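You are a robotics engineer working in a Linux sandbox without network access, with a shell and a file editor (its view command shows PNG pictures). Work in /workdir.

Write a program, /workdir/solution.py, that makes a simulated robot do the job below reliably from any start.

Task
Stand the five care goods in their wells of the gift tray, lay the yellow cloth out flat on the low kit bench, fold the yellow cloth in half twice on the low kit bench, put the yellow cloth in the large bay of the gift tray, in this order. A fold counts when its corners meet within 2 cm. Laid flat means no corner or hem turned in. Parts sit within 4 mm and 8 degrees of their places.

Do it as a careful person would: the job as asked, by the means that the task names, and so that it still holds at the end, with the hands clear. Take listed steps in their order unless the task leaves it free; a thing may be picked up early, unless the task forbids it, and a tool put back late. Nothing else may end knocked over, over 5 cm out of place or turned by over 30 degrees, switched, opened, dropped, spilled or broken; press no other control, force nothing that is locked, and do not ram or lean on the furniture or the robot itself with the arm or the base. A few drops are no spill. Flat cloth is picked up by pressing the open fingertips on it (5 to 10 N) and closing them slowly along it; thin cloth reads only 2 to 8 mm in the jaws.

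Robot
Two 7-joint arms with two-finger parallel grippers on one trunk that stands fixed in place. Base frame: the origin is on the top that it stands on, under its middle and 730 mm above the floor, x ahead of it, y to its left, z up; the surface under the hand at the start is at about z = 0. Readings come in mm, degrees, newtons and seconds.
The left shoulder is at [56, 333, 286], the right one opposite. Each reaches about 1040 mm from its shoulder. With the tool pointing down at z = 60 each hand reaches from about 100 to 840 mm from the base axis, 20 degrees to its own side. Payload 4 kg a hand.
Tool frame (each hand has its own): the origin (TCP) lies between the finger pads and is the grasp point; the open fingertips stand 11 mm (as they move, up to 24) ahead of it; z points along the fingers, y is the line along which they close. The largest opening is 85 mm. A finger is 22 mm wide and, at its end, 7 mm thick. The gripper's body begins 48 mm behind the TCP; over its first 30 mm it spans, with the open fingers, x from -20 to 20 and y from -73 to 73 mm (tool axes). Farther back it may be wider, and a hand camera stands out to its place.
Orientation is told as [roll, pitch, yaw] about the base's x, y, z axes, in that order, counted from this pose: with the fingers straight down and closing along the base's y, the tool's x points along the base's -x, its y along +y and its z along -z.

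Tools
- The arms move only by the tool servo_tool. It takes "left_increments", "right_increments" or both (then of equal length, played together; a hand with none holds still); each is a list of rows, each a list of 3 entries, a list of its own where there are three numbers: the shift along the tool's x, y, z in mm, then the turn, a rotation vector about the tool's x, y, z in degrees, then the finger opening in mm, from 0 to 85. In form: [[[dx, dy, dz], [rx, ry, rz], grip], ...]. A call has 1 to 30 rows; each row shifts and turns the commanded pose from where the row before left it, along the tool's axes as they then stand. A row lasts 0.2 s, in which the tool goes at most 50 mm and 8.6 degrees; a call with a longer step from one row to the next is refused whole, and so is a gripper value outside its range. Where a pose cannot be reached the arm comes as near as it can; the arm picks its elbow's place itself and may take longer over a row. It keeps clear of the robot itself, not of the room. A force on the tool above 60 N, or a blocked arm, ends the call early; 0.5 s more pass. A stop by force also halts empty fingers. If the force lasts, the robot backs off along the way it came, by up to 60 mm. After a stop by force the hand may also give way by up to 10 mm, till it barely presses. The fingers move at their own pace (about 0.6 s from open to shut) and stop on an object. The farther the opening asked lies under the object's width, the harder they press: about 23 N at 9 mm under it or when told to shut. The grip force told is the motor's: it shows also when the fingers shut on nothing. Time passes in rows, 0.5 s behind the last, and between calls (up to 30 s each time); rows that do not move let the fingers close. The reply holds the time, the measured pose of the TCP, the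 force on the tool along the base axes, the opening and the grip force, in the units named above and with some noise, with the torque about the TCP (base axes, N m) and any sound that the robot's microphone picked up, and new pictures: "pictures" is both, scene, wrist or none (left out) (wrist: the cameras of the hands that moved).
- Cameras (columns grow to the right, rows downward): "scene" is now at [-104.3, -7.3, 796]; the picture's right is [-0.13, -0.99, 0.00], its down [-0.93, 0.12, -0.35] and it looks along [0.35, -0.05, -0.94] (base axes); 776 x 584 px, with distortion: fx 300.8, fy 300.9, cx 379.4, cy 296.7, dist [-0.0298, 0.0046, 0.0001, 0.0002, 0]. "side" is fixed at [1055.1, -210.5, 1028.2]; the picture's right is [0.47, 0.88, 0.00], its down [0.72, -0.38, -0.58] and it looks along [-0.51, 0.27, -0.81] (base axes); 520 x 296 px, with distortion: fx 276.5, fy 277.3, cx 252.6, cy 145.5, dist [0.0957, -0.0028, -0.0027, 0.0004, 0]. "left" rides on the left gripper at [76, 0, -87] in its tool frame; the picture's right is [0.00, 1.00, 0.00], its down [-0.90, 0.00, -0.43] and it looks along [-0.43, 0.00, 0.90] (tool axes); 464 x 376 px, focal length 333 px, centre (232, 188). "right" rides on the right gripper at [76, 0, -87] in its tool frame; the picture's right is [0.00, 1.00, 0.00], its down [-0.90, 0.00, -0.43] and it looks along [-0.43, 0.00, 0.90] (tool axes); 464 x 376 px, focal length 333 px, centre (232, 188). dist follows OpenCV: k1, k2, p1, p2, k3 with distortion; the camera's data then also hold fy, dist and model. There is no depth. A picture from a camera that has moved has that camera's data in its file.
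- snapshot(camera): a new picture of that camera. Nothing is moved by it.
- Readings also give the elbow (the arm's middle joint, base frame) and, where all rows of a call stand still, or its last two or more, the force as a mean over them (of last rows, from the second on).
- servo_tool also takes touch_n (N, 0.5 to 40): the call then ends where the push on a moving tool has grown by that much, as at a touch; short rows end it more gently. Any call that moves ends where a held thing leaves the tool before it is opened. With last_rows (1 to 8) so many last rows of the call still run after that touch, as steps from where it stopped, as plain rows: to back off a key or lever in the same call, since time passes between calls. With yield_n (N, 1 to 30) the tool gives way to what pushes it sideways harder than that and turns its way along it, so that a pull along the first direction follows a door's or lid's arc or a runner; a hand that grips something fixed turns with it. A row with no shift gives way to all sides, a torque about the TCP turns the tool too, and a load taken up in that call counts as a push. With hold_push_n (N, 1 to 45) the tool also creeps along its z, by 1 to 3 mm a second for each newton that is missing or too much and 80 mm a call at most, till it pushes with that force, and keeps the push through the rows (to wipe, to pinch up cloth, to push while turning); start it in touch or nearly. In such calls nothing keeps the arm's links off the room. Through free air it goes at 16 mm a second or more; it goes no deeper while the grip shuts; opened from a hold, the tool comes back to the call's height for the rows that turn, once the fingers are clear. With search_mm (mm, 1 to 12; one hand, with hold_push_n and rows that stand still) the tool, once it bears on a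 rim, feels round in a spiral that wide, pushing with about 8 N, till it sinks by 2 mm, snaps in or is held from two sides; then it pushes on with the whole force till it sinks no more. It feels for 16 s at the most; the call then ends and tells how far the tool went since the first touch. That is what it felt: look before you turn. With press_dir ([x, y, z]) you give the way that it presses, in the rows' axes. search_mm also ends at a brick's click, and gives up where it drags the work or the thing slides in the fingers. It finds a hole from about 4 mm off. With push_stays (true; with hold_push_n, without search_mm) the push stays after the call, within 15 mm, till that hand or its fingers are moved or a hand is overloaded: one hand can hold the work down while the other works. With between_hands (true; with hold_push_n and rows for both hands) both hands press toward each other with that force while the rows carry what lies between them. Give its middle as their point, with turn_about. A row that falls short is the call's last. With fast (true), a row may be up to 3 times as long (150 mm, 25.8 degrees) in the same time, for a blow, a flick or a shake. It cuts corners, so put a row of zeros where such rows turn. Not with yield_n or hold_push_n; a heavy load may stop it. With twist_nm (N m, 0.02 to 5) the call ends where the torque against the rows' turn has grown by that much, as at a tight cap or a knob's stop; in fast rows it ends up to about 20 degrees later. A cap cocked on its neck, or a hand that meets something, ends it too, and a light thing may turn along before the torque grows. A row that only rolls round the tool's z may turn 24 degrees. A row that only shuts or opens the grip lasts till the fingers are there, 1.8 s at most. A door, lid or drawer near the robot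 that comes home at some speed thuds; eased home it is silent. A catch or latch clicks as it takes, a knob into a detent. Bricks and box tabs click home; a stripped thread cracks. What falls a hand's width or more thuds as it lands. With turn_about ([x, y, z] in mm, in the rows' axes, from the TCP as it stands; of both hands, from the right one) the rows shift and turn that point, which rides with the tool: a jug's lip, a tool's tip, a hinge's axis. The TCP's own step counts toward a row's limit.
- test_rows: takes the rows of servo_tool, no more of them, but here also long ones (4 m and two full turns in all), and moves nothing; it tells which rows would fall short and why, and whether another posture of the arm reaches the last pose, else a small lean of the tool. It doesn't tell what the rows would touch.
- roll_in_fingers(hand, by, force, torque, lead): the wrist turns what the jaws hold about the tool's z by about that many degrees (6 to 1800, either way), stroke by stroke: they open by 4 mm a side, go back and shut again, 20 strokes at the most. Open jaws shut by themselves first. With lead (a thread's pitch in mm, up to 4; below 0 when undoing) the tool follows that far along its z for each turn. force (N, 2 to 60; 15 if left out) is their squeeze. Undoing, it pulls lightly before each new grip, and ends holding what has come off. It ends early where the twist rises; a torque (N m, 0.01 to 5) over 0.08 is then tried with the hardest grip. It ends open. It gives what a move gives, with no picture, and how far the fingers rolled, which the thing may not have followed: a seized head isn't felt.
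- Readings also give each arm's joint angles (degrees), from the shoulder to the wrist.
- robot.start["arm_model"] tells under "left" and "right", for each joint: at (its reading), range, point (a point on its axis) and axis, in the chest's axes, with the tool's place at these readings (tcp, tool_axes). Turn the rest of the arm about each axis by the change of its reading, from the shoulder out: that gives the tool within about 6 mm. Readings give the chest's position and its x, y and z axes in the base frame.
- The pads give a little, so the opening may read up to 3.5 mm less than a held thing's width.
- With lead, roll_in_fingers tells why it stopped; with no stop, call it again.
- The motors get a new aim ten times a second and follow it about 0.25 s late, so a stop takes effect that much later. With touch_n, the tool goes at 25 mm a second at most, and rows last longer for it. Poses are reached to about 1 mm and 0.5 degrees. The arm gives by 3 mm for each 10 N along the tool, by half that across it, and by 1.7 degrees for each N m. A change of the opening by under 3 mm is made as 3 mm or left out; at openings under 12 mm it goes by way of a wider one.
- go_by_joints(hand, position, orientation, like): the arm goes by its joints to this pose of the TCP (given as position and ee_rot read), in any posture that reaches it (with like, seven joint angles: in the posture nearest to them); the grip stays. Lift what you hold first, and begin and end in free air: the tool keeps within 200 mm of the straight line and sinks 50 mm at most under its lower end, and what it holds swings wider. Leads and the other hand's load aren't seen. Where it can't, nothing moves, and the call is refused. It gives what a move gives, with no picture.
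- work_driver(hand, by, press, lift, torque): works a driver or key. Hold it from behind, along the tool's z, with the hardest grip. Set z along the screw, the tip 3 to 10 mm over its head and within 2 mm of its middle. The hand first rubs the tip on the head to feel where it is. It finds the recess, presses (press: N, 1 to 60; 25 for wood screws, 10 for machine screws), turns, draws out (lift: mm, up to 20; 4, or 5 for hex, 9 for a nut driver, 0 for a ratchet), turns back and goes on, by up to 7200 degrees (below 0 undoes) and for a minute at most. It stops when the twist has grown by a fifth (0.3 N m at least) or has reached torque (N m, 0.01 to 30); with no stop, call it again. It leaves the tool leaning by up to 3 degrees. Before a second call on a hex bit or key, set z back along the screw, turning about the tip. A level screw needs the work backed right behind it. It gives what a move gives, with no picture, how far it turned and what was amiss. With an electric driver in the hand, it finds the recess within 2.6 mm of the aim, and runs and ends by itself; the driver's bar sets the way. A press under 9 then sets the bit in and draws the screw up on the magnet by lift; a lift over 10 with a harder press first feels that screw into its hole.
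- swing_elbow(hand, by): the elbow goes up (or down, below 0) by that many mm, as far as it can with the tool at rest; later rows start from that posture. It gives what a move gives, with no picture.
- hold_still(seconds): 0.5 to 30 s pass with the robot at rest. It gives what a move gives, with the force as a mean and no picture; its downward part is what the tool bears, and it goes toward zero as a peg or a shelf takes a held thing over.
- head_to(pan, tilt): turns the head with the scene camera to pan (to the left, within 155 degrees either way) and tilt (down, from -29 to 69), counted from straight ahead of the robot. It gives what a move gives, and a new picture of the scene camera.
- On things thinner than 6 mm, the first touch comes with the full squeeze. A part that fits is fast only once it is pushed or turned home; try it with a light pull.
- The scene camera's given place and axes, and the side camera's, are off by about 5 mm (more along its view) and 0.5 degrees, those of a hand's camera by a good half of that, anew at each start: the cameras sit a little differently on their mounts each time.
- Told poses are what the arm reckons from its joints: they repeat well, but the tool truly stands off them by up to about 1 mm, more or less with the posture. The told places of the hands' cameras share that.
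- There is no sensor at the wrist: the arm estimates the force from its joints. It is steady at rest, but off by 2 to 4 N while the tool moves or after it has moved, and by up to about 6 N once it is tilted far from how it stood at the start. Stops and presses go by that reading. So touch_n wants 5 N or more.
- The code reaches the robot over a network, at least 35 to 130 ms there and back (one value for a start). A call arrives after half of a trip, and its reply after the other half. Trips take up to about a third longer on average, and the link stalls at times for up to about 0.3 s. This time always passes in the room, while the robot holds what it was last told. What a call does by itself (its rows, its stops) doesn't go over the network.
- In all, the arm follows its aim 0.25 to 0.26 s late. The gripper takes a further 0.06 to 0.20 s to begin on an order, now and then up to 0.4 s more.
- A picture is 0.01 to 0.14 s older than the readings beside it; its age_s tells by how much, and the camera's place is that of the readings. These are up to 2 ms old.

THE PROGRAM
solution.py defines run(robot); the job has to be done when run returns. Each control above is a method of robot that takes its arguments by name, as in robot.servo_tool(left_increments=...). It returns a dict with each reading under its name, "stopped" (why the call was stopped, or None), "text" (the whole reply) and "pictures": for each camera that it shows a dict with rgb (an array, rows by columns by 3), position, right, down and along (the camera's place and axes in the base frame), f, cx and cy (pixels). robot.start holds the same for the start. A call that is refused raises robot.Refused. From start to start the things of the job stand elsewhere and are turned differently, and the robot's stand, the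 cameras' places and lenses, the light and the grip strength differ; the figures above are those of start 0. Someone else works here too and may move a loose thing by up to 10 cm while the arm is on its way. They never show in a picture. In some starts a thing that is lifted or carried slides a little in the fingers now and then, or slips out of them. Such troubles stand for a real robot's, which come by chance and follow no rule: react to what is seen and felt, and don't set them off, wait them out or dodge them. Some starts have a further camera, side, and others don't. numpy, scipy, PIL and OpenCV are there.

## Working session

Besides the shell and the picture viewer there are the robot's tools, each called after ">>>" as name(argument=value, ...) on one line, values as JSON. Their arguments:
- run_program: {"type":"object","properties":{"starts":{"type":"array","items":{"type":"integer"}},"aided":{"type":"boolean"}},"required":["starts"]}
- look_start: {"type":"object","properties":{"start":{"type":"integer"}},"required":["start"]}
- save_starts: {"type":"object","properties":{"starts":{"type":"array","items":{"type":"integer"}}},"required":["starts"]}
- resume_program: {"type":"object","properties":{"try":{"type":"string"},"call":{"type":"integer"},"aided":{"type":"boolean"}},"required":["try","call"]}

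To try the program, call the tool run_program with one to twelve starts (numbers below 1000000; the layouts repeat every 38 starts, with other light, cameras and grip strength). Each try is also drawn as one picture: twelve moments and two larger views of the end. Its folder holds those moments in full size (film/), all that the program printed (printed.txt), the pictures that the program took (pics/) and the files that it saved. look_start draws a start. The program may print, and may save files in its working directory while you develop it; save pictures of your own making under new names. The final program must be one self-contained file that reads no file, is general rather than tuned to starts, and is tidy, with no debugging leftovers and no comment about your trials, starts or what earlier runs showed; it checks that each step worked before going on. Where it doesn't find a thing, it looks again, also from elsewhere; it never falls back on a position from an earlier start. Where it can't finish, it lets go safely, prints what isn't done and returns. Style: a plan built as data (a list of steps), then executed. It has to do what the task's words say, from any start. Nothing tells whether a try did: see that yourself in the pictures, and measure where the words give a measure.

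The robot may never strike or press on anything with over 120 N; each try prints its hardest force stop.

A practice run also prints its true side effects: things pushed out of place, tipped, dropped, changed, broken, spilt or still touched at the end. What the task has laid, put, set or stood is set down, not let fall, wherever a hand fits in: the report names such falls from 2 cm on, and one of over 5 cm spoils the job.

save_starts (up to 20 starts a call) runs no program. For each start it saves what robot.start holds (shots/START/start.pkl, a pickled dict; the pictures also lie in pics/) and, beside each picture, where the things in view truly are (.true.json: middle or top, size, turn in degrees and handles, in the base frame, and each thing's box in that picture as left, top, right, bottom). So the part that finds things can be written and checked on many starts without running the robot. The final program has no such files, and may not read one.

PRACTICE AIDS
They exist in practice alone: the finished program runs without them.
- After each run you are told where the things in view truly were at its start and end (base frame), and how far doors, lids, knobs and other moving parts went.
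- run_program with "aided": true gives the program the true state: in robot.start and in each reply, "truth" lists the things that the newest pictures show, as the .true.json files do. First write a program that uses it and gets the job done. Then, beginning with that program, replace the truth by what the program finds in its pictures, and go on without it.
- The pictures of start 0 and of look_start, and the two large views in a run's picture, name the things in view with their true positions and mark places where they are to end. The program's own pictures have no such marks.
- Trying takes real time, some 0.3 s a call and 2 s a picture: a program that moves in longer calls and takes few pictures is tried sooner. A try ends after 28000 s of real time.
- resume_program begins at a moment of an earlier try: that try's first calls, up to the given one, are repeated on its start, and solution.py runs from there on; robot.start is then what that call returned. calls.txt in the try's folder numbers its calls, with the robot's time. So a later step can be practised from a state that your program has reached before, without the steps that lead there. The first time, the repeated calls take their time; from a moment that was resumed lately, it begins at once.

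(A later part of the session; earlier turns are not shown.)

```bash
cd /workdir; cat dev/goods.py; ls runs/043_start1030 runs/043_start1030/pics | head -80
```

```text
# ---------------------------------------------------------------- choosing grips

# Heights on each thing's axis at which it is gripped, and how far the fingertips may reach past that point.
GRIPS = {'tin': ((20,), (6, 9)), 'bottle': ((38, 47), (14, 9, 5)), 'dauber': ((42,), (14, 9, 5)),
         'stick': ((29,), (10, 6, 2.5)), 'block': ((20,), (9, 5, 2.5))}
FOUND = 0.24
Move = namedtuple('Move', 'merit name pick opening thickness goal place')


@functools.cache
def hand_balls(opening, held):
    """The hand as balls (x, y, z, radius) in the tool frame, with the fingertips as far ahead as they come."""
    tip = tip_length(held)
    balls = [[x, side * (opening / 2 + y), tip - 2 - back, 2]
             for back, thick in ((0, 7), (8, 7), (16, 7.5), (26, 12), (38, 17))
             for y in (2, thick - 2) for x in (-9, 0, 9) for side in (1, -1)]
    balls += [[0, side * (opening / 2 + 12), tip - 54, 14] for side in (1, -1)]
    balls += [[0, y, -68, 20] for y in (-53, -27, 0, 27, 53)] + [[-30, 0, -100, 24]]
    balls += [[78, y, -100, 22] for y in (-25, 0, 25)] + [[0, 0, z, 48] for z in range(-125, -330, -40)]
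    return np.array(balls)


def clearance(balls, poses, solids):
    """For each pose, the least gap between the balls and the solids or the bench top."""
    p, R = (np.array(part) for part in zip(*poses))
    points = p[:, None] + balls[:, :3] @ R.transpose(0, 2, 1)
    gaps = points[..., 2] + 1.5
    low, high = points.min((0, 1)) - 60, points.max((0, 1)) + 60
    for solid in solids:
        size = np.linalg.norm(solid.half)
        if (solid.p + size > low).all() and (solid.p - size < high).all():
            gaps = np.minimum(gaps, solid.distance(points))
    return (gaps - balls[:, 3]).min(1)


def lean_of(R):
    return math.degrees(math.acos(np.clip(-R[2, 2], -1, 1)))


def plumb(R):
    """The nearest orientation with the fingers straight down."""
    return turn(unit(cross(R[:, 2], -UP)) * lean_of(R)) @ R


def relative(frame_pose, pose):
    return frame_pose[1].T @ (pose[0] - frame_pose[0]), frame_pose[1].T @ pose[1]


def compose(frame_pose, pose):
    return frame_pose[0] + frame_pose[1] @ pose[0], frame_pose[1] @ pose[1]


def raised(pose, by):
    return pose[0] + UP * by, pose[1]


def backed(pose, by):
    return pose[0] - by * pose[1][:, 2], pose[1]


class Bench:
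    """What is known of the bench and the things on it, and the looking that keeps it up to date."""

    def __init__(self, arms):
        self.arms, self.mount = arms, np.zeros(6)
        self.top = self.tray = self.board = self.heap = None
        self.goods = {}

    def view(self):
        """The left camera's picture from the last move."""
        view = View(self.arms.now['pictures']['left'], self.mount, (*self.arms.pose('left'), self.arms.width('left')))
        view.raw = self.arms.now['pictures']['left'], (*self.arms.pose('left'), self.arms.width('left'))  #DBG
        return view

    def look(self, target, distance, slant, bearings):
        """Pictures of target from several sides; at bearing 0 the camera stands beyond it."""
        views, target = [], np.asarray(target, float)
        self.arms.straighten('left')
        azimuth = heading(target - self.arms.shoulder['left'])
        if self.arms.now['left_joint angles'][6] * self.arms.posture('left', target, rpy(0, 0, azimuth + 180 + bearings[0])).roll < 0:
            bearings = bearings[::-1]
        for bearing in bearings:
            poses = []
            for nearer, less, turned in itertools.product((1, 0.85, 0.7), (0, 10, 20), (1, 0.7, 1.3)):
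                R = rpy(0, 25.5 - slant + less, azimuth + 180 + bearing * turned)
                poses.append((target - R @ (nearer * distance * np.array([-0.43, 0, 0.903]) + [76, 0, -87]), R))
            pose = max(poses, key=lambda pose: min(self.arms.ease('left', *pose), 3))
            p, R = self.arms.pose('left')
            self.arms.go({'left': [(at(p, max(p[2], 135)),), (*pose, 85), (None,)]}, pictures='wrist')
            if 'left' in self.arms.now['pictures']:
                views.append(self.view())
        return views

    def others(self, without):
        return [Solid(*pose, GOODS[name].size, GOODS[name].round) for name, pose in self.goods.items() if name != without]

    def solids(self, without=None):
        solids = TRAY.solids(*self.tray) + [s for s in (self.board, self.heap) if s]
        if self.board:
            solids.append(Solid(at(self.board.p, 14), self.board.R, (32, 32, 10)))
        return solids + self.others(without)

    def well(self, name):
        return compose(self.tray, (np.array([Tray.WELLS[name][0], Tray.ROW, Tray.SEAT + GOODS[name].height / 2]), np.eye(3)))

    def seated(self, name):
        if name not in self.goods:
            return False
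        p, R = relative(self.well(name), self.goods[name])
        return np.linalg.norm(p[:2]) < 3 and abs(p[2]) < 4.5 and R[2, 2] > 0.995

    def survey(self):
        """Finds the bench and the tray, and sets the left camera's mount right by the tray's edges."""
        scene = View(self.arms.robot.start['pictures']['scene'])
        self.arms.go({'right': [(self.arms.shoulder['right'] + [280, 20, -20],)]})
        for pan in (20, -20, 50):
            self.top = find_bench(scene)
            p = find_tray([scene], self.top, self.top.p, 560, 4)[1]
            high = self.look(p + at(130 * unit((p - self.arms.shoulder['left'])[:2]), 0), 580, 3, (-80, 80))
            _, p, R = find_tray(high, self.top, p, 60, 2.5)
            views = self.look(p + R @ [0, -85, 20], 275, 20, (-125, -45, 45, 125))
            self.mount[:] = 0
            p, R, support = fit_edges(TRAY, p, R, views + high, (10, 10, 0.7, 0.1, 0.1, 3), (14, 8, 4, 3, 2, 1.5, 1.5), self.mount)
            log('tray', p, heading(R[:, 0]), support, self.mount)
            if support > 0.55:
                self.tray = p, R
                self.board = find_board(high, p, 450, 3)
                self.note_heap(high, p, 520)
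                return True
            self.arms.now = self.arms.robot.head_to(pan=pan, tilt=62)
            scene = View(self.arms.now['pictures']['scene'])
        return False

    def note_heap(self, views, middle, half):
        chart = Chart(middle, half, 12, 3)
        patch = largest_patch((chart.paint(views, lambda v: v.colour('cloth'))[0] > 0.4) & (self.top.inset(chart.points) > -20))
        if patch is not None and cv2.contourArea(patch) * chart.step ** 2 > 4000:
            self.heap = Heap(chart, cv2.fillPoly(np.zeros(chart.points.shape[:2], np.uint8), [patch], 1))

    def follow_tray(self, views):
        """Brings the tray's pose up to date, with what stands in it."""
        inside = {name: relative(self.tray, pose) for name, pose in self.goods.items() if self.seated(name)}
        freedom = (2, 2, 0.01, 0.01, 0.01, 0.6)
        p, R, support = fit_edges(TRAY, *self.tray, views, freedom, (3, 2, 1.5))
        if support < 0.4:
            _, p, R = find_tray(views, self.top, self.tray[0], 140, 2.5)
            p, R, support = fit_edges(TRAY, p + UP * self.tray[0][2], R, views, (5, 5, 0.01, 0.01, 0.01, 3), (8, 4, 3, 2, 1.5))
        log('follow', p - self.tray[0], support)
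        if support >= 0.4:
            self.tray = p, R
            self.goods.update({name: compose(self.tray, pose) for name, pose in inside.items()})
        return support >= 0.4

    def note(self, name, views, middle, radius):
        """Looks for one of the goods, in its well and within radius of middle."""
        fit, well = (0.0,), self.well(name)
        if np.linalg.norm((well[0] - middle)[:2]) < radius + 10:
            fit = refine(GOODS[name], *well, views, (1, 1, 2, 3, 3, 2), above=Tray.INSERT + 1)
        if fit[0] < 1.4 * FOUND:
            fit = max(fit, locate(name, views, middle, radius), key=lambda fit: fit[0])
        quality, p, R = (*fit, None, None)[:3]
        log('note', name, radius, round(quality, 2), *err(self, name, p, R))
        if quality < FOUND or (self.top.inset(p) < -15 and quality < 1.7 * FOUND):
            return False
        self.goods[name] = p, R
        return True

    def note_wells(self):
        """Checks what stands in the wells."""
        views = self.look(self.well('dauber')[0], 260, 30, (-100, 60))
        self.follow_tray(views)
        for name, (p, _) in list(self.goods.items()):
            if np.linalg.norm((p - self.well(name)[0])[:2]) < 20 and not self.note(name, views, self.well(name)[0], 60):
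                del self.goods[name]

    def inspect(self, target):
        """A close look round a place, for all the loose goods near it."""
        views = self.look(at(target, 20), 285, 32, (-115, 0, 115))
        for name in GOODS:
            if name not in self.goods:
                self.note(name, views, target, 160)
            elif not self.seated(name) and np.linalg.norm((self.goods[name][0] - target)[:2]) < 100:
                p = self.goods.pop(name)[0]
                self.note(name, views, p, 15) or self.note(name, views, p, 150)

    def search(self, first=None):
        """Looks over the bench, place by place, until all the goods are found."""
        middle = self.board.p if self.board else self.tray[0]
        places = [middle] + [middle + at(200 * d, 0) for d in circle(6)]
        places += [self.tray[0] + self.tray[1] @ [x, -280, 0] for x in (120, -120)]
        for place in ([] if first is None else [first]) + [p for p in places if self.top.inset(p) > -60]:
            if len(self.goods) == len(GOODS):
                break
            views = self.look(at(place, 15), 430, 24, (-120, -40, 40, 120))
            if place is middle:
                self.board = find_board(views, middle, 200, 2) or self.board
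            for name in GOODS:
                if name not in self.goods:
                    self.note(name, views, place, 250)


class Packer:
    """Stands the goods in their wells with the left hand."""

    def __init__(self, arms, bench):
        self.arms, self.bench = arms, bench
        self.misses = dict.fromkeys(GOODS, 0)

    def holds(self, name):
        """Ways to hold a thing: merit, the tool's pose in the thing's frame, the thickness between the jaws, the side."""
        shape, R = GOODS[name], self.bench.goods[name][1]
        slants = (0, 15, 30) if R[2, 2] > 0.85 else (0, 15, 30, 45, 55, 65, 90)
        sides = range(0, 360, 15 if shape.round else 90)
        for height, depth, slant, sign, side in itertools.product(*GRIPS[name], slants, (1, -1), sides):
            L = turn([0, 0, side]) @ turn([0, sign * slant, 0]) @ DOWN
            lean = lean_of(R @ L)
            if lean < 56 and (slant or sign > 0) and (slant < 45 or abs((R @ L)[2, 1]) < 0.3):
                thickness = shape.size[0 if side % 180 else 1]
                merit = 0.2 * depth - 0.05 * slant - 0.04 * lean - 0.002 * max(slant - 45, 0) ** 2
                merit -= 6 * abs((R @ L)[2, 1]) * (slant > 30)
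                yield merit, (UP * (height - shape.height / 2) + (depth - tip_length(thickness)) * L[:, 2], L), thickness, side

    def goals(self, name, side):
        """Where a thing may be set down, as (kind, merit, poses): its well, or the free bench for a new grip."""
        shape, bench = GOODS[name], self.bench
        p, R = bench.well(name)
        column = np.vstack([p + UP * z + 0.6 * shape.hull @ R.T for z in (0, 20)])
        if all(solid.distance(column).min() > 0 for solid in bench.others(name)):
            yield 'well', 14, [(p, R @ turn([0, 0, yaw])) for yaw in range(0, 360, 15 if shape.round else 180)]
        spots = [bench.tray[0] + bench.tray[1] @ [x, y, 0] for y in (-245, -320) for x in (130, 40, -50)]
        spots = [s for s in spots if bench.top.inset(s) > 80 and min(o.distance(at(s, 8)[None])[0] for o in bench.solids(name)) > 75]
        yaws = [turn([0, 0, yaw]) for yaw in range(0, 360, 30)]
        yield 'stand', 6 if bench.goods[name][1][2, 2] < 0.95 else -12, [(at(s, shape.height / 2), Z) for s in spots for Z in yaws]
        if bench.goods[name][1][2, 2] < 0.5:
            lying = [Z @ turn([0, 90 * way_up, 0]) @ turn([0, 0, -side]) for Z in yaws for way_up in (1, -1)]
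            yield 'lay', -3, [(at(s, -(shape.hull @ Q[2]).min()), Q) for s in spots[:2] for Q in lying]

    def best_move(self, name):
        shape, solids = GOODS[name], self.bench.solids(name)
        p, R = self.bench.goods[name]
        if shape.round:
            R = turn([0, 0, heading(R[:, 2])]) @ turn([0, lean_of(-R), 0])
            self.bench.goods[name] = p, R
        picks = []
        for thickness, holds in itertools.groupby(sorted(self.holds(name), key=lambda h: h[2]), key=lambda h: h[2]):
            holds = [(h, compose((p, R), h[1])) for h in holds]
            holds = [(h, pose, min(self.arms.ease('left', *pose), self.arms.ease('left', *backed(pose, 70)))) for h, pose in holds]
            holds = [hold for hold in holds if hold[2] > 0]
            for play in (11, 7, 4) if holds else ():
                balls = hand_balls(thickness + 2 * play, thickness)
                gaps = np.minimum(*(clearance(balls, [backed(hold[1], by) for hold in holds], solids) for by in (0, 20)))
                picks += [(h[0] + 0.6 * min(gap, 8) + 4 * min(gap - 2, 0) + 0.3 * play + 0.06 * min(ease, 20), h, pose, thickness + 2 * play)
                          for (h, pose, ease), gap in zip(holds, gaps) if gap > -1.5]
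        best, tried = None, set()
        for merit, (_, hold, thickness, side), pose, opening in sorted(picks, key=lambda pick: -pick[0]):
            kind = (round(hold[0][2]), round(hold[1][2, 2], 2), round(hold[1][2, 0], 2), 0 if shape.round else side)
            if kind in tried or (best and merit + 18 < best.merit):
                continue
            tried.add(kind)
            for goal, bonus, targets in self.goals(name, side):
                tools = [compose(target, hold) for target in targets]
                tools = [(tool, min(self.arms.ease('left', *tool), self.arms.ease('left', *raised(tool, 60)))) for tool in tools]
                tools = [(tool, ease) for tool, ease in tools if ease > 0 and lean_of(tool[1]) < (35 if goal == 'well' else 70)]
                gaps = clearance(hand_balls(thickness + 4, thickness), [tool for tool, _ in tools], solids) if tools else []
                for (tool, ease), gap in zip(tools, gaps):
                    worth = merit + bonus + 0.7 * min(gap, 4) + 0.04 * min(ease, 30)
                    if gap > 0.3 and (not best or worth > best.merit):
                        best = Move(worth, name, pose, opening, thickness, goal, tool)
        return best

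    def grasp(self, move):
        """Takes hold of the thing, if a last look finds it and its neighbours where they were."""
        arms, bench, shape = self.arms, self.bench, GOODS[move.name]
        hover = backed(move.pick, 70)
        arms.go({'left': [(at(hover[0], max(hover[0][2], 135)), hover[1], 85), hover, (None,)]}, pictures='wrist')
        if arms.now['stopped']:
            return False
        p, R = bench.goods[move.name]
        q, _, support = fit_edges(shape, p, R, [bench.view()], (2, 2, 0.5, 1, 1, 2), (4, 3, 2, 1.5))
        log('hover', round(support, 2), q - p)
        if support < 0.3 or np.linalg.norm(q - p) > 3:
            return False
        arms.go({'left': [(None, None, move.opening), (None,), backed(move.pick, 50)]}, step=20)
        stopped = arms.go({'left': [move.pick]}, step=5, touch_n=12)
        if stopped and np.linalg.norm(arms.pose('left')[0] - move.pick[0]) > 2.5:
            show(arms, 'blocked', ['left'])
            return self.withdraw(move.opening)
        arms.go({'left': [(None, None, 0), (None,)]})
        show(arms, 'closed', ['left'])
        return abs(arms.width('left') - move.thickness + 2) < 7 or self.withdraw(move.opening)

    def withdraw(self, opening):
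        self.arms.go({'left': [(None, None, opening), (None,)]})
        pose = self.arms.pose('left')
        self.arms.go({'left': [backed(pose, 12), (*backed(pose, 24), opening + 6), backed(pose, 70)]}, step=12)
        return False

    def carry(self, move, held, to):
        """Carries the thing over the others, with room for it to slide down in the fingers."""
        arms = self.arms
        shape, solids, start = GOODS[move.name], self.bench.solids(move.name), arms.pose('left')
        load = held[0] + shape.hull @ held[1].T
        load = np.vstack([load, load + [0, 0, 22]])
        balls = np.vstack([hand_balls(move.thickness, move.thickness), np.column_stack([load, np.zeros(len(load))])])
        for lift in range(20, 200, 10):
            level = max(start[0][2] + lift, to[0][2])
            stops = [(at(start[0], level), start[1]), (at(to[0], level), to[1])]
            if min(arms.ease('left', *pose, passing=True) for pose in arms.trace('left', stops)) < 4:
                stops[1:1] = [(p, plumb(R)) for p, R in stops]
            if clearance(balls, arms.trace('left', stops), solids).min() > 8:
                break
        log('carry', lift, len(stops))
        if not arms.go({'left': [raised(start, 10)]}, step=10):
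            arms.go({'left': stops + [to, (None,)]}, step=28, angle=7, pictures='wrist')
        if self.holding(move) and not arms.reached('left', to):
            log('SHORT')
            arms.go_by_joints('left', *raised(to, 110))
            arms.go({'left': [to, (None,)]}, step=28, pictures='wrist')

    def holding(self, move):
        return self.arms.width('left') > min(move.thickness - 8, 12)

    def sense_hold(self, move, held):
        """The thing's pose in the fingers, from the picture of the last move."""
        shape, view, tool = GOODS[move.name], self.bench.view(), self.arms.pose('left')
        view.eye, view.axes = tool[1].T @ (view.eye - tool[0]), view.axes @ tool[1]
        sag = unit(-tool[1][2] * [1, 0, 1])
        slid = [(held[0] + down * sag + aside * cross(sag, [0, 1, 0]), turn([0, pitch, 0]) @ held[1])
                for down in range(0, 45, 6) for aside in (-10, -5, 0, 5, 10) for pitch in (-9, 0, 9)]
        order = np.argsort(-colour_match(shape, *map(np.array, zip(*slid)), [view], -999))
        guesses = [(held, 1.25, 4, 1)] + [(slid[i], 1, 9, 3) for i in order[:60]]
        fits = []
        for pose, trust, reach, play in guesses:
            p, R, support = fit_edges(shape, *pose, [view], (play, 0.3, play, 0.3, play, 0.3), (reach, 4, 3, 2, 1.5), above=-999)
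            tilt = np.linalg.norm(turn_of(R @ held[1].T))
            fits.append((trust * support * colour_match(shape, p[None], R[None], [view], -999)[0] ** 0.3 / (1 + tilt / 100), p, R))
        quality, p, R = max(fits, key=lambda fit: fit[0])
        t = truth(self.arms, NAMES[move.name])
        log('held', int(100 * quality), int(100 * fits[0][0]), p - held[0], turn_of(R @ held[1].T), 'true', relative(tool, (np.array(t['centre']), np.eye(3)))[0] - held[0] if t else '', t['tilt'] if t else '')
        dump(self.arms, move, held, self.bench.mount, t)
        return (p, R) if quality > 0.22 else held

    def set_down(self, move, held, target):
        """Lowers the thing onto its place, feeling for the well where it meets the rim."""
        arms = self.arms
        R = target[1] @ held[1].T
        tool = target[0] - R @ held[0], R
        arms.go({'left': [raised(tool, 30), (None,), (None,)]}, step=10)
        arms.go({'left': [raised(tool, -8)]}, step=3, touch_n=6)
        show(arms, 'down', ['left']); log('  over', arms.pose('left')[0] - tool[0])
        if move.goal == 'well' and 5 < arms.pose('left')[0][2] - tool[0][2] < 17 and self.holding(move):
            still = [[[0, 0, 0], [0, 0, 0], arms.grip['left']]] * 3
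            arms.play({'left': still}, hold_push_n=8, search_mm=4, press_dir=(-R[2]).tolist())
            log('  search', arms.pose('left')[0] - tool[0], arms.now['text'].splitlines()[-1][:200])
        return arms.pose('left')[0][2] - tool[0][2] < 5

    def shift(self, move):
        """Takes one thing to its well or to a place for a new grip."""
        arms, bench, name = self.arms, self.bench, move.name
        log('MOVE', name, move.goal, round(move.merit, 1), move.pick[0], 'lean', round(lean_of(move.pick[1])), round(lean_of(move.place[1])), move.opening)
        if not self.grasp(move):
            return False
        p, R = bench.goods.pop(name)
        planned = relative(move.pick, (p, R))
        held = relative(arms.pose('left'), (p, R))[0] * [1, 0, 1], planned[1]
        target = compose(move.place, planned)
        on_tray, landed = relative(bench.tray, target), False
        self.carry(move, held, raised(move.place, 45))
        for attempt in range(3):
            if self.holding(move) and (attempt or 'left' not in arms.now['pictures']):
                arms.go({'left': [raised(arms.pose('left'), 30), (None,)]}, step=15, pictures='wrist')
            if not self.holding(move):
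                show(arms, 'lost', ['left'])
                return self.withdraw(85)
            if move.goal == 'well':
                bench.follow_tray([bench.view()])
                target = compose(bench.tray, on_tray)
            held = self.sense_hold(move, held)
            landed = self.set_down(move, held, target)
            if landed:
                break
        self.withdraw(arms.width('left') + 6)
        bench.goods[name] = target
        return landed

    def fill_wells(self):
        bench, last = self.bench, None
        for _ in range(22):
            bench.search(last)
            waiting = [name for name in bench.goods if not bench.seated(name)]
            moves = [move for move in map(self.best_move, waiting) if move]
            if not moves:
                break
            name = max(moves, key=lambda move: move.merit - 5 * self.misses[move.name]).name
            last = bench.goods[name][0]
            bench.inspect(last)
            move = name in bench.goods and self.best_move(name)
            if not move or not self.shift(move):
                self.misses[name] += 1
            last = self.arms.pose('left')[0]
            if move and move.goal == 'well':
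                bench.note_wells()
        return all(bench.seated(name) for name in GOODS)

    def check_wells(self):
        self.bench.note_wells()
        return self.fill_wells()
runs/043_start1030:
calls.txt
film
film.png
pics
printed.txt
solution.py

runs/043_start1030/pics:
000_left.json
000_left.png
000_right.json
000_right.png
000_scene.json
000_scene.png
000_side.json
000_side.png
002_left.json
002_left.png
004_left.json
004_left.png
006_left.json
006_left.png
007_left.json
007_left.png
009_left.json
009_left.png
010_left.json
010_left.png
012_left.json
012_left.png
013_left.json
013_left.png
015_left.json
015_left.png
016_left.json
016_left.png
018_left.json
018_left.png
020_left.json
020_left.png
021_left.json
021_left.png
025_left.json
025_left.png
031_left.json
031_left.png
038_left.json
038_left.png
039_left.json
039_left.png
041_left.json
041_left.png
042_left.json
042_left.png
044_left.json
044_left.png
045_left.json
045_left.png
052_left.json
052_left.png
059_left.json
059_left.png
060_left.json
060_left.png
062_left.json
062_left.png
063_left.json
063_left.png
065_left.json
065_left.png
066_left.json
066_left.png
072_left.json
072_left.png
079_left.json
079_left.png
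080_left.json
080_left.png
081_left.json
```

View /workdir/runs/043_start1030/film.png

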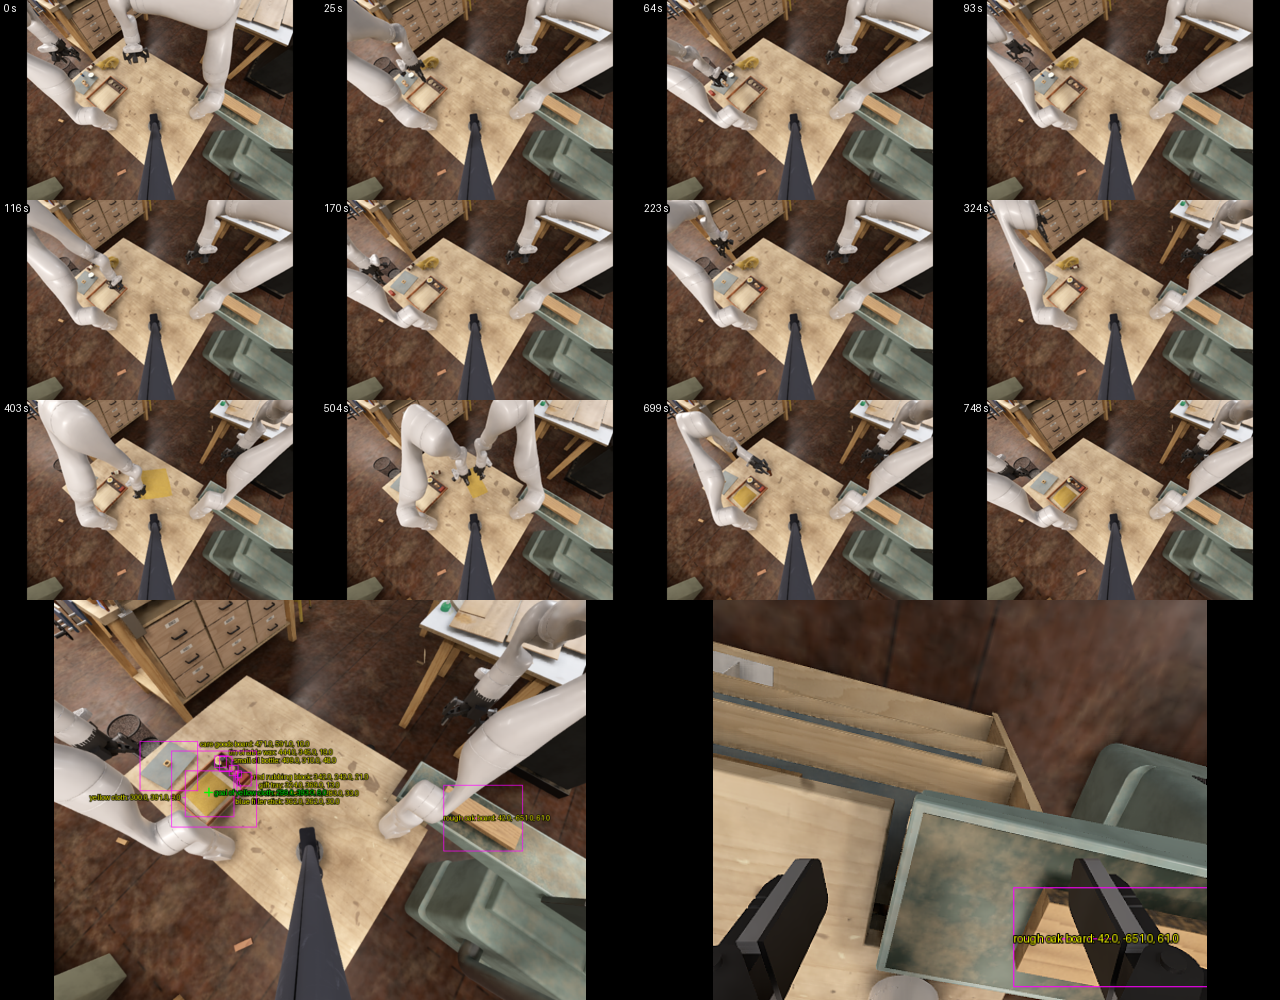

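```bash
cd /workdir; cut -c1-170 runs/043_start1030/calls.txt | sed -n 1,175p
```

```text
1 4.1 s servo_tool
2 8.0 s servo_tool
3 13.1 s servo_tool
4 15.9 s servo_tool
5 18.9 s servo_tool
6 22.1 s servo_tool
7 25.1 s servo_tool
8 28.0 s servo_tool
9 31.0 s servo_tool
10 34.0 s servo_tool
11 37.1 s servo_tool
12 43.0 s servo_tool
13 46.9 s servo_tool
14 50.7 s servo_tool
15 58.0 s servo_tool
16 59.1 s servo_tool
17 60.8 s servo_tool
18 63.6 s servo_tool
19 65.0 s servo_tool
20 66.0 s servo_tool
21 69.5 s servo_tool
22 71.4 s servo_tool
23 74.5 s servo_tool
24 75.7 s servo_tool
25 77.7 s servo_tool
26 79.9 s servo_tool
27 84.9 s servo_tool
28 89.4 s servo_tool
29 93.2 s servo_tool
30 97.0 s servo_tool
31 99.2 s servo_tool
32 100.8 s servo_tool
33 103.4 s servo_tool
34 104.6 s servo_tool
35 105.5 s servo_tool
36 110.1 s servo_tool
37 111.9 s servo_tool
38 115.0 s servo_tool
39 116.2 s servo_tool
40 118.2 s servo_tool
41 120.0 s servo_tool
42 125.0 s servo_tool
43 129.1 s servo_tool
44 132.9 s servo_tool
45 136.7 s servo_tool
46 142.4 s servo_tool
47 143.8 s servo_tool
48 146.6 s servo_tool
49 148.5 s servo_tool
50 149.3 s servo_tool
51 152.1 s servo_tool
52 154.0 s servo_tool
53 157.0 s servo_tool
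54 158.2 s servo_tool
55 160.4 s servo_tool
56 161.8 s servo_tool
57 166.8 s servo_tool
58 170.3 s servo_tool
59 174.2 s servo_tool
60 178.0 s servo_tool
61 185.0 s servo_tool
62 186.4 s servo_tool
63 189.2 s servo_tool
64 191.6 s servo_tool
65 192.4 s servo_tool
66 197.4 s servo_tool
67 199.2 s servo_tool
68 202.3 s servo_tool
69 203.5 s servo_tool
70 205.3 s servo_tool
71 207.1 s servo_tool
72 212.1 s servo_tool
73 215.8 s servo_tool
74 219.6 s servo_tool
75 223.4 s servo_tool
76 227.0 s servo_tool
77 228.7 s servo_tool
78 231.3 s servo_tool
79 233.2 s servo_tool
80 234.1 s servo_tool
81 239.5 s servo_tool
82 241.5 s servo_tool
83 244.7 s servo_tool
84 246.4 s servo_tool
85 248.4 s servo_tool
86 251.9 s servo_tool
87 255.7 s servo_tool
88 259.6 s servo_tool
89 262.0 s servo_tool
90 263.6 s servo_tool
91 266.4 s servo_tool
92 267.8 s servo_tool
93 268.7 s servo_tool
94 271.5 s servo_tool
95 273.1 s servo_tool
96 275.1 s servo_tool
97 276.7 s servo_tool
98 281.7 s servo_tool
99 284.6 s servo_tool
100 287.6 s servo_tool
101 290.6 s servo_tool
102 293.6 s servo_tool
103 299.6 s servo_tool
104 305.6 s servo_tool
105 306.4 s servo_tool
106 310.7 s go_by_joints
107 311.9 s servo_tool
108 316.5 s servo_tool
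109 320.3 s servo_tool
110 324.1 s servo_tool
111 328.4 s servo_tool
112 330.3 s servo_tool
113 336.9 s servo_tool
114 341.2 s servo_tool
115 342.6 s servo_tool
116 344.8 s servo_tool
117 348.6 s servo_tool
118 352.4 s servo_tool
119 355.2 s servo_tool
120 358.0 s servo_tool
121 359.4 s servo_tool
122 360.4 s servo_tool
123 362.6 s servo_tool
124 364.8 s servo_tool
125 366.0 s servo_tool
126 369.2 s servo_tool
127 370.9 s servo_tool
128 377.5 s servo_tool
129 379.1 s servo_tool
130 380.2 s servo_tool
131 381.8 s servo_tool
132 384.3 s servo_tool
133 385.7 s servo_tool
134 386.5 s servo_tool
135 390.1 s servo_tool
136 392.3 s servo_tool
137 396.1 s servo_tool
138 399.9 s servo_tool
139 403.1 s servo_tool
140 407.2 s servo_tool
141 408.2 s servo_tool
142 409.8 s servo_tool
143 411.6 s servo_tool
144 414.4 s servo_tool
145 418.2 s servo_tool
146 420.4 s servo_tool
147 424.2 s servo_tool
148 428.0 s servo_tool
149 431.2 s servo_tool
150 436.0 s servo_tool
151 441.0 s servo_tool
152 444.1 s servo_tool
153 448.8 s servo_tool
154 450.2 s servo_tool
155 451.2 s servo_tool
156 453.0 s servo_tool
157 460.0 s servo_tool
158 461.2 s servo_tool
159 464.8 s servo_tool
160 469.6 s servo_tool
161 471.2 s servo_tool
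162 473.4 s servo_tool
163 474.2 s servo_tool
164 478.3 s servo_tool
165 480.7 s servo_tool
166 484.6 s servo_tool
167 488.4 s servo_tool
168 496.4 s servo_tool
169 498.0 s servo_tool
170 502.2 s servo_tool
171 503.6 s servo_tool
172 504.6 s servo_tool
173 506.8 s servo_tool
174 509.0 s servo_tool
175 509.8 s servo_tool
```

```bash
cd /workdir/runs/043_start1030; ls pics/*_left.png | sed 's/.*\///' | tr '\n' ' '; python3 - <<'E'
import cv2, glob, numpy as np, os, json
fs=sorted(glob.glob('pics/*_left.png'))
sel=[f for f in fs if 115<=int(os.path.basename(f)[:3])<=175]
print(len(sel))
ims=[]
for f in sel[:24]:
    im=cv2.imread(f); im=cv2.resize(im,(348,282)); cv2.putText(im,os.path.basename(f)[:3],(5,20),0,0.7,(0,255,255),2); ims.append(im)
while len(ims)%5: ims.append(np.zeros_like(ims[0]))
cv2.imwrite('/tmp/a.png',np.vstack([np.hstack(ims[i:i+5]) for i in range(0,len(ims),5)]))
E
```

```text
000_left.png 002_left.png 004_left.png 006_left.png 007_left.png 009_left.png 010_left.png 012_left.png 013_left.png 015_left.png 016_left.png 018_left.png 020_left.png 021_left.png 025_left.png 031_left.png 038_left.png 039_left.png 041_left.png 042_left.png 044_left.png 045_left.png 052_left.png 059_left.png 060_left.png 062_left.png 063_left.png 065_left.png 066_left.png 072_left.png 079_left.png 080_left.png 081_left.png 083_left.png 084_left.png 085_left.png 091_left.png 097_left.png 098_left.png 100_left.png 101_left.png 102_left.png 104_left.png 109_left.png 115_left.png 116_left.png 118_left.png 119_left.png 124_left.png 128_left.png 129_left.png 130_left.png 131_left.png 133_left.png 134_left.png 141_left.png 142_left.png 143_left.png 151_left.png 152_left.png 153_left.png 173_left.png 174_left.png 175_left.png 184_left.png 185_left.png 186_left.png 188_left.png 189_left.png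 190_left.png 206_left.png 207_left.png 208_left.png 236_left.png 237_left.png 238_left.png 239_left.png 241_left.png 254_left.png 255_left.png 256_left.png 267_left.png 268_left.png 269_left.png 270_left.png 271_left.png 275_left.png 276_left.png 277_left.png 278_left.png 283_left.png 289_left.png 290_left.png 291_left.png 292_left.png 297_left.png 303_left.png 304_left.png 20
```

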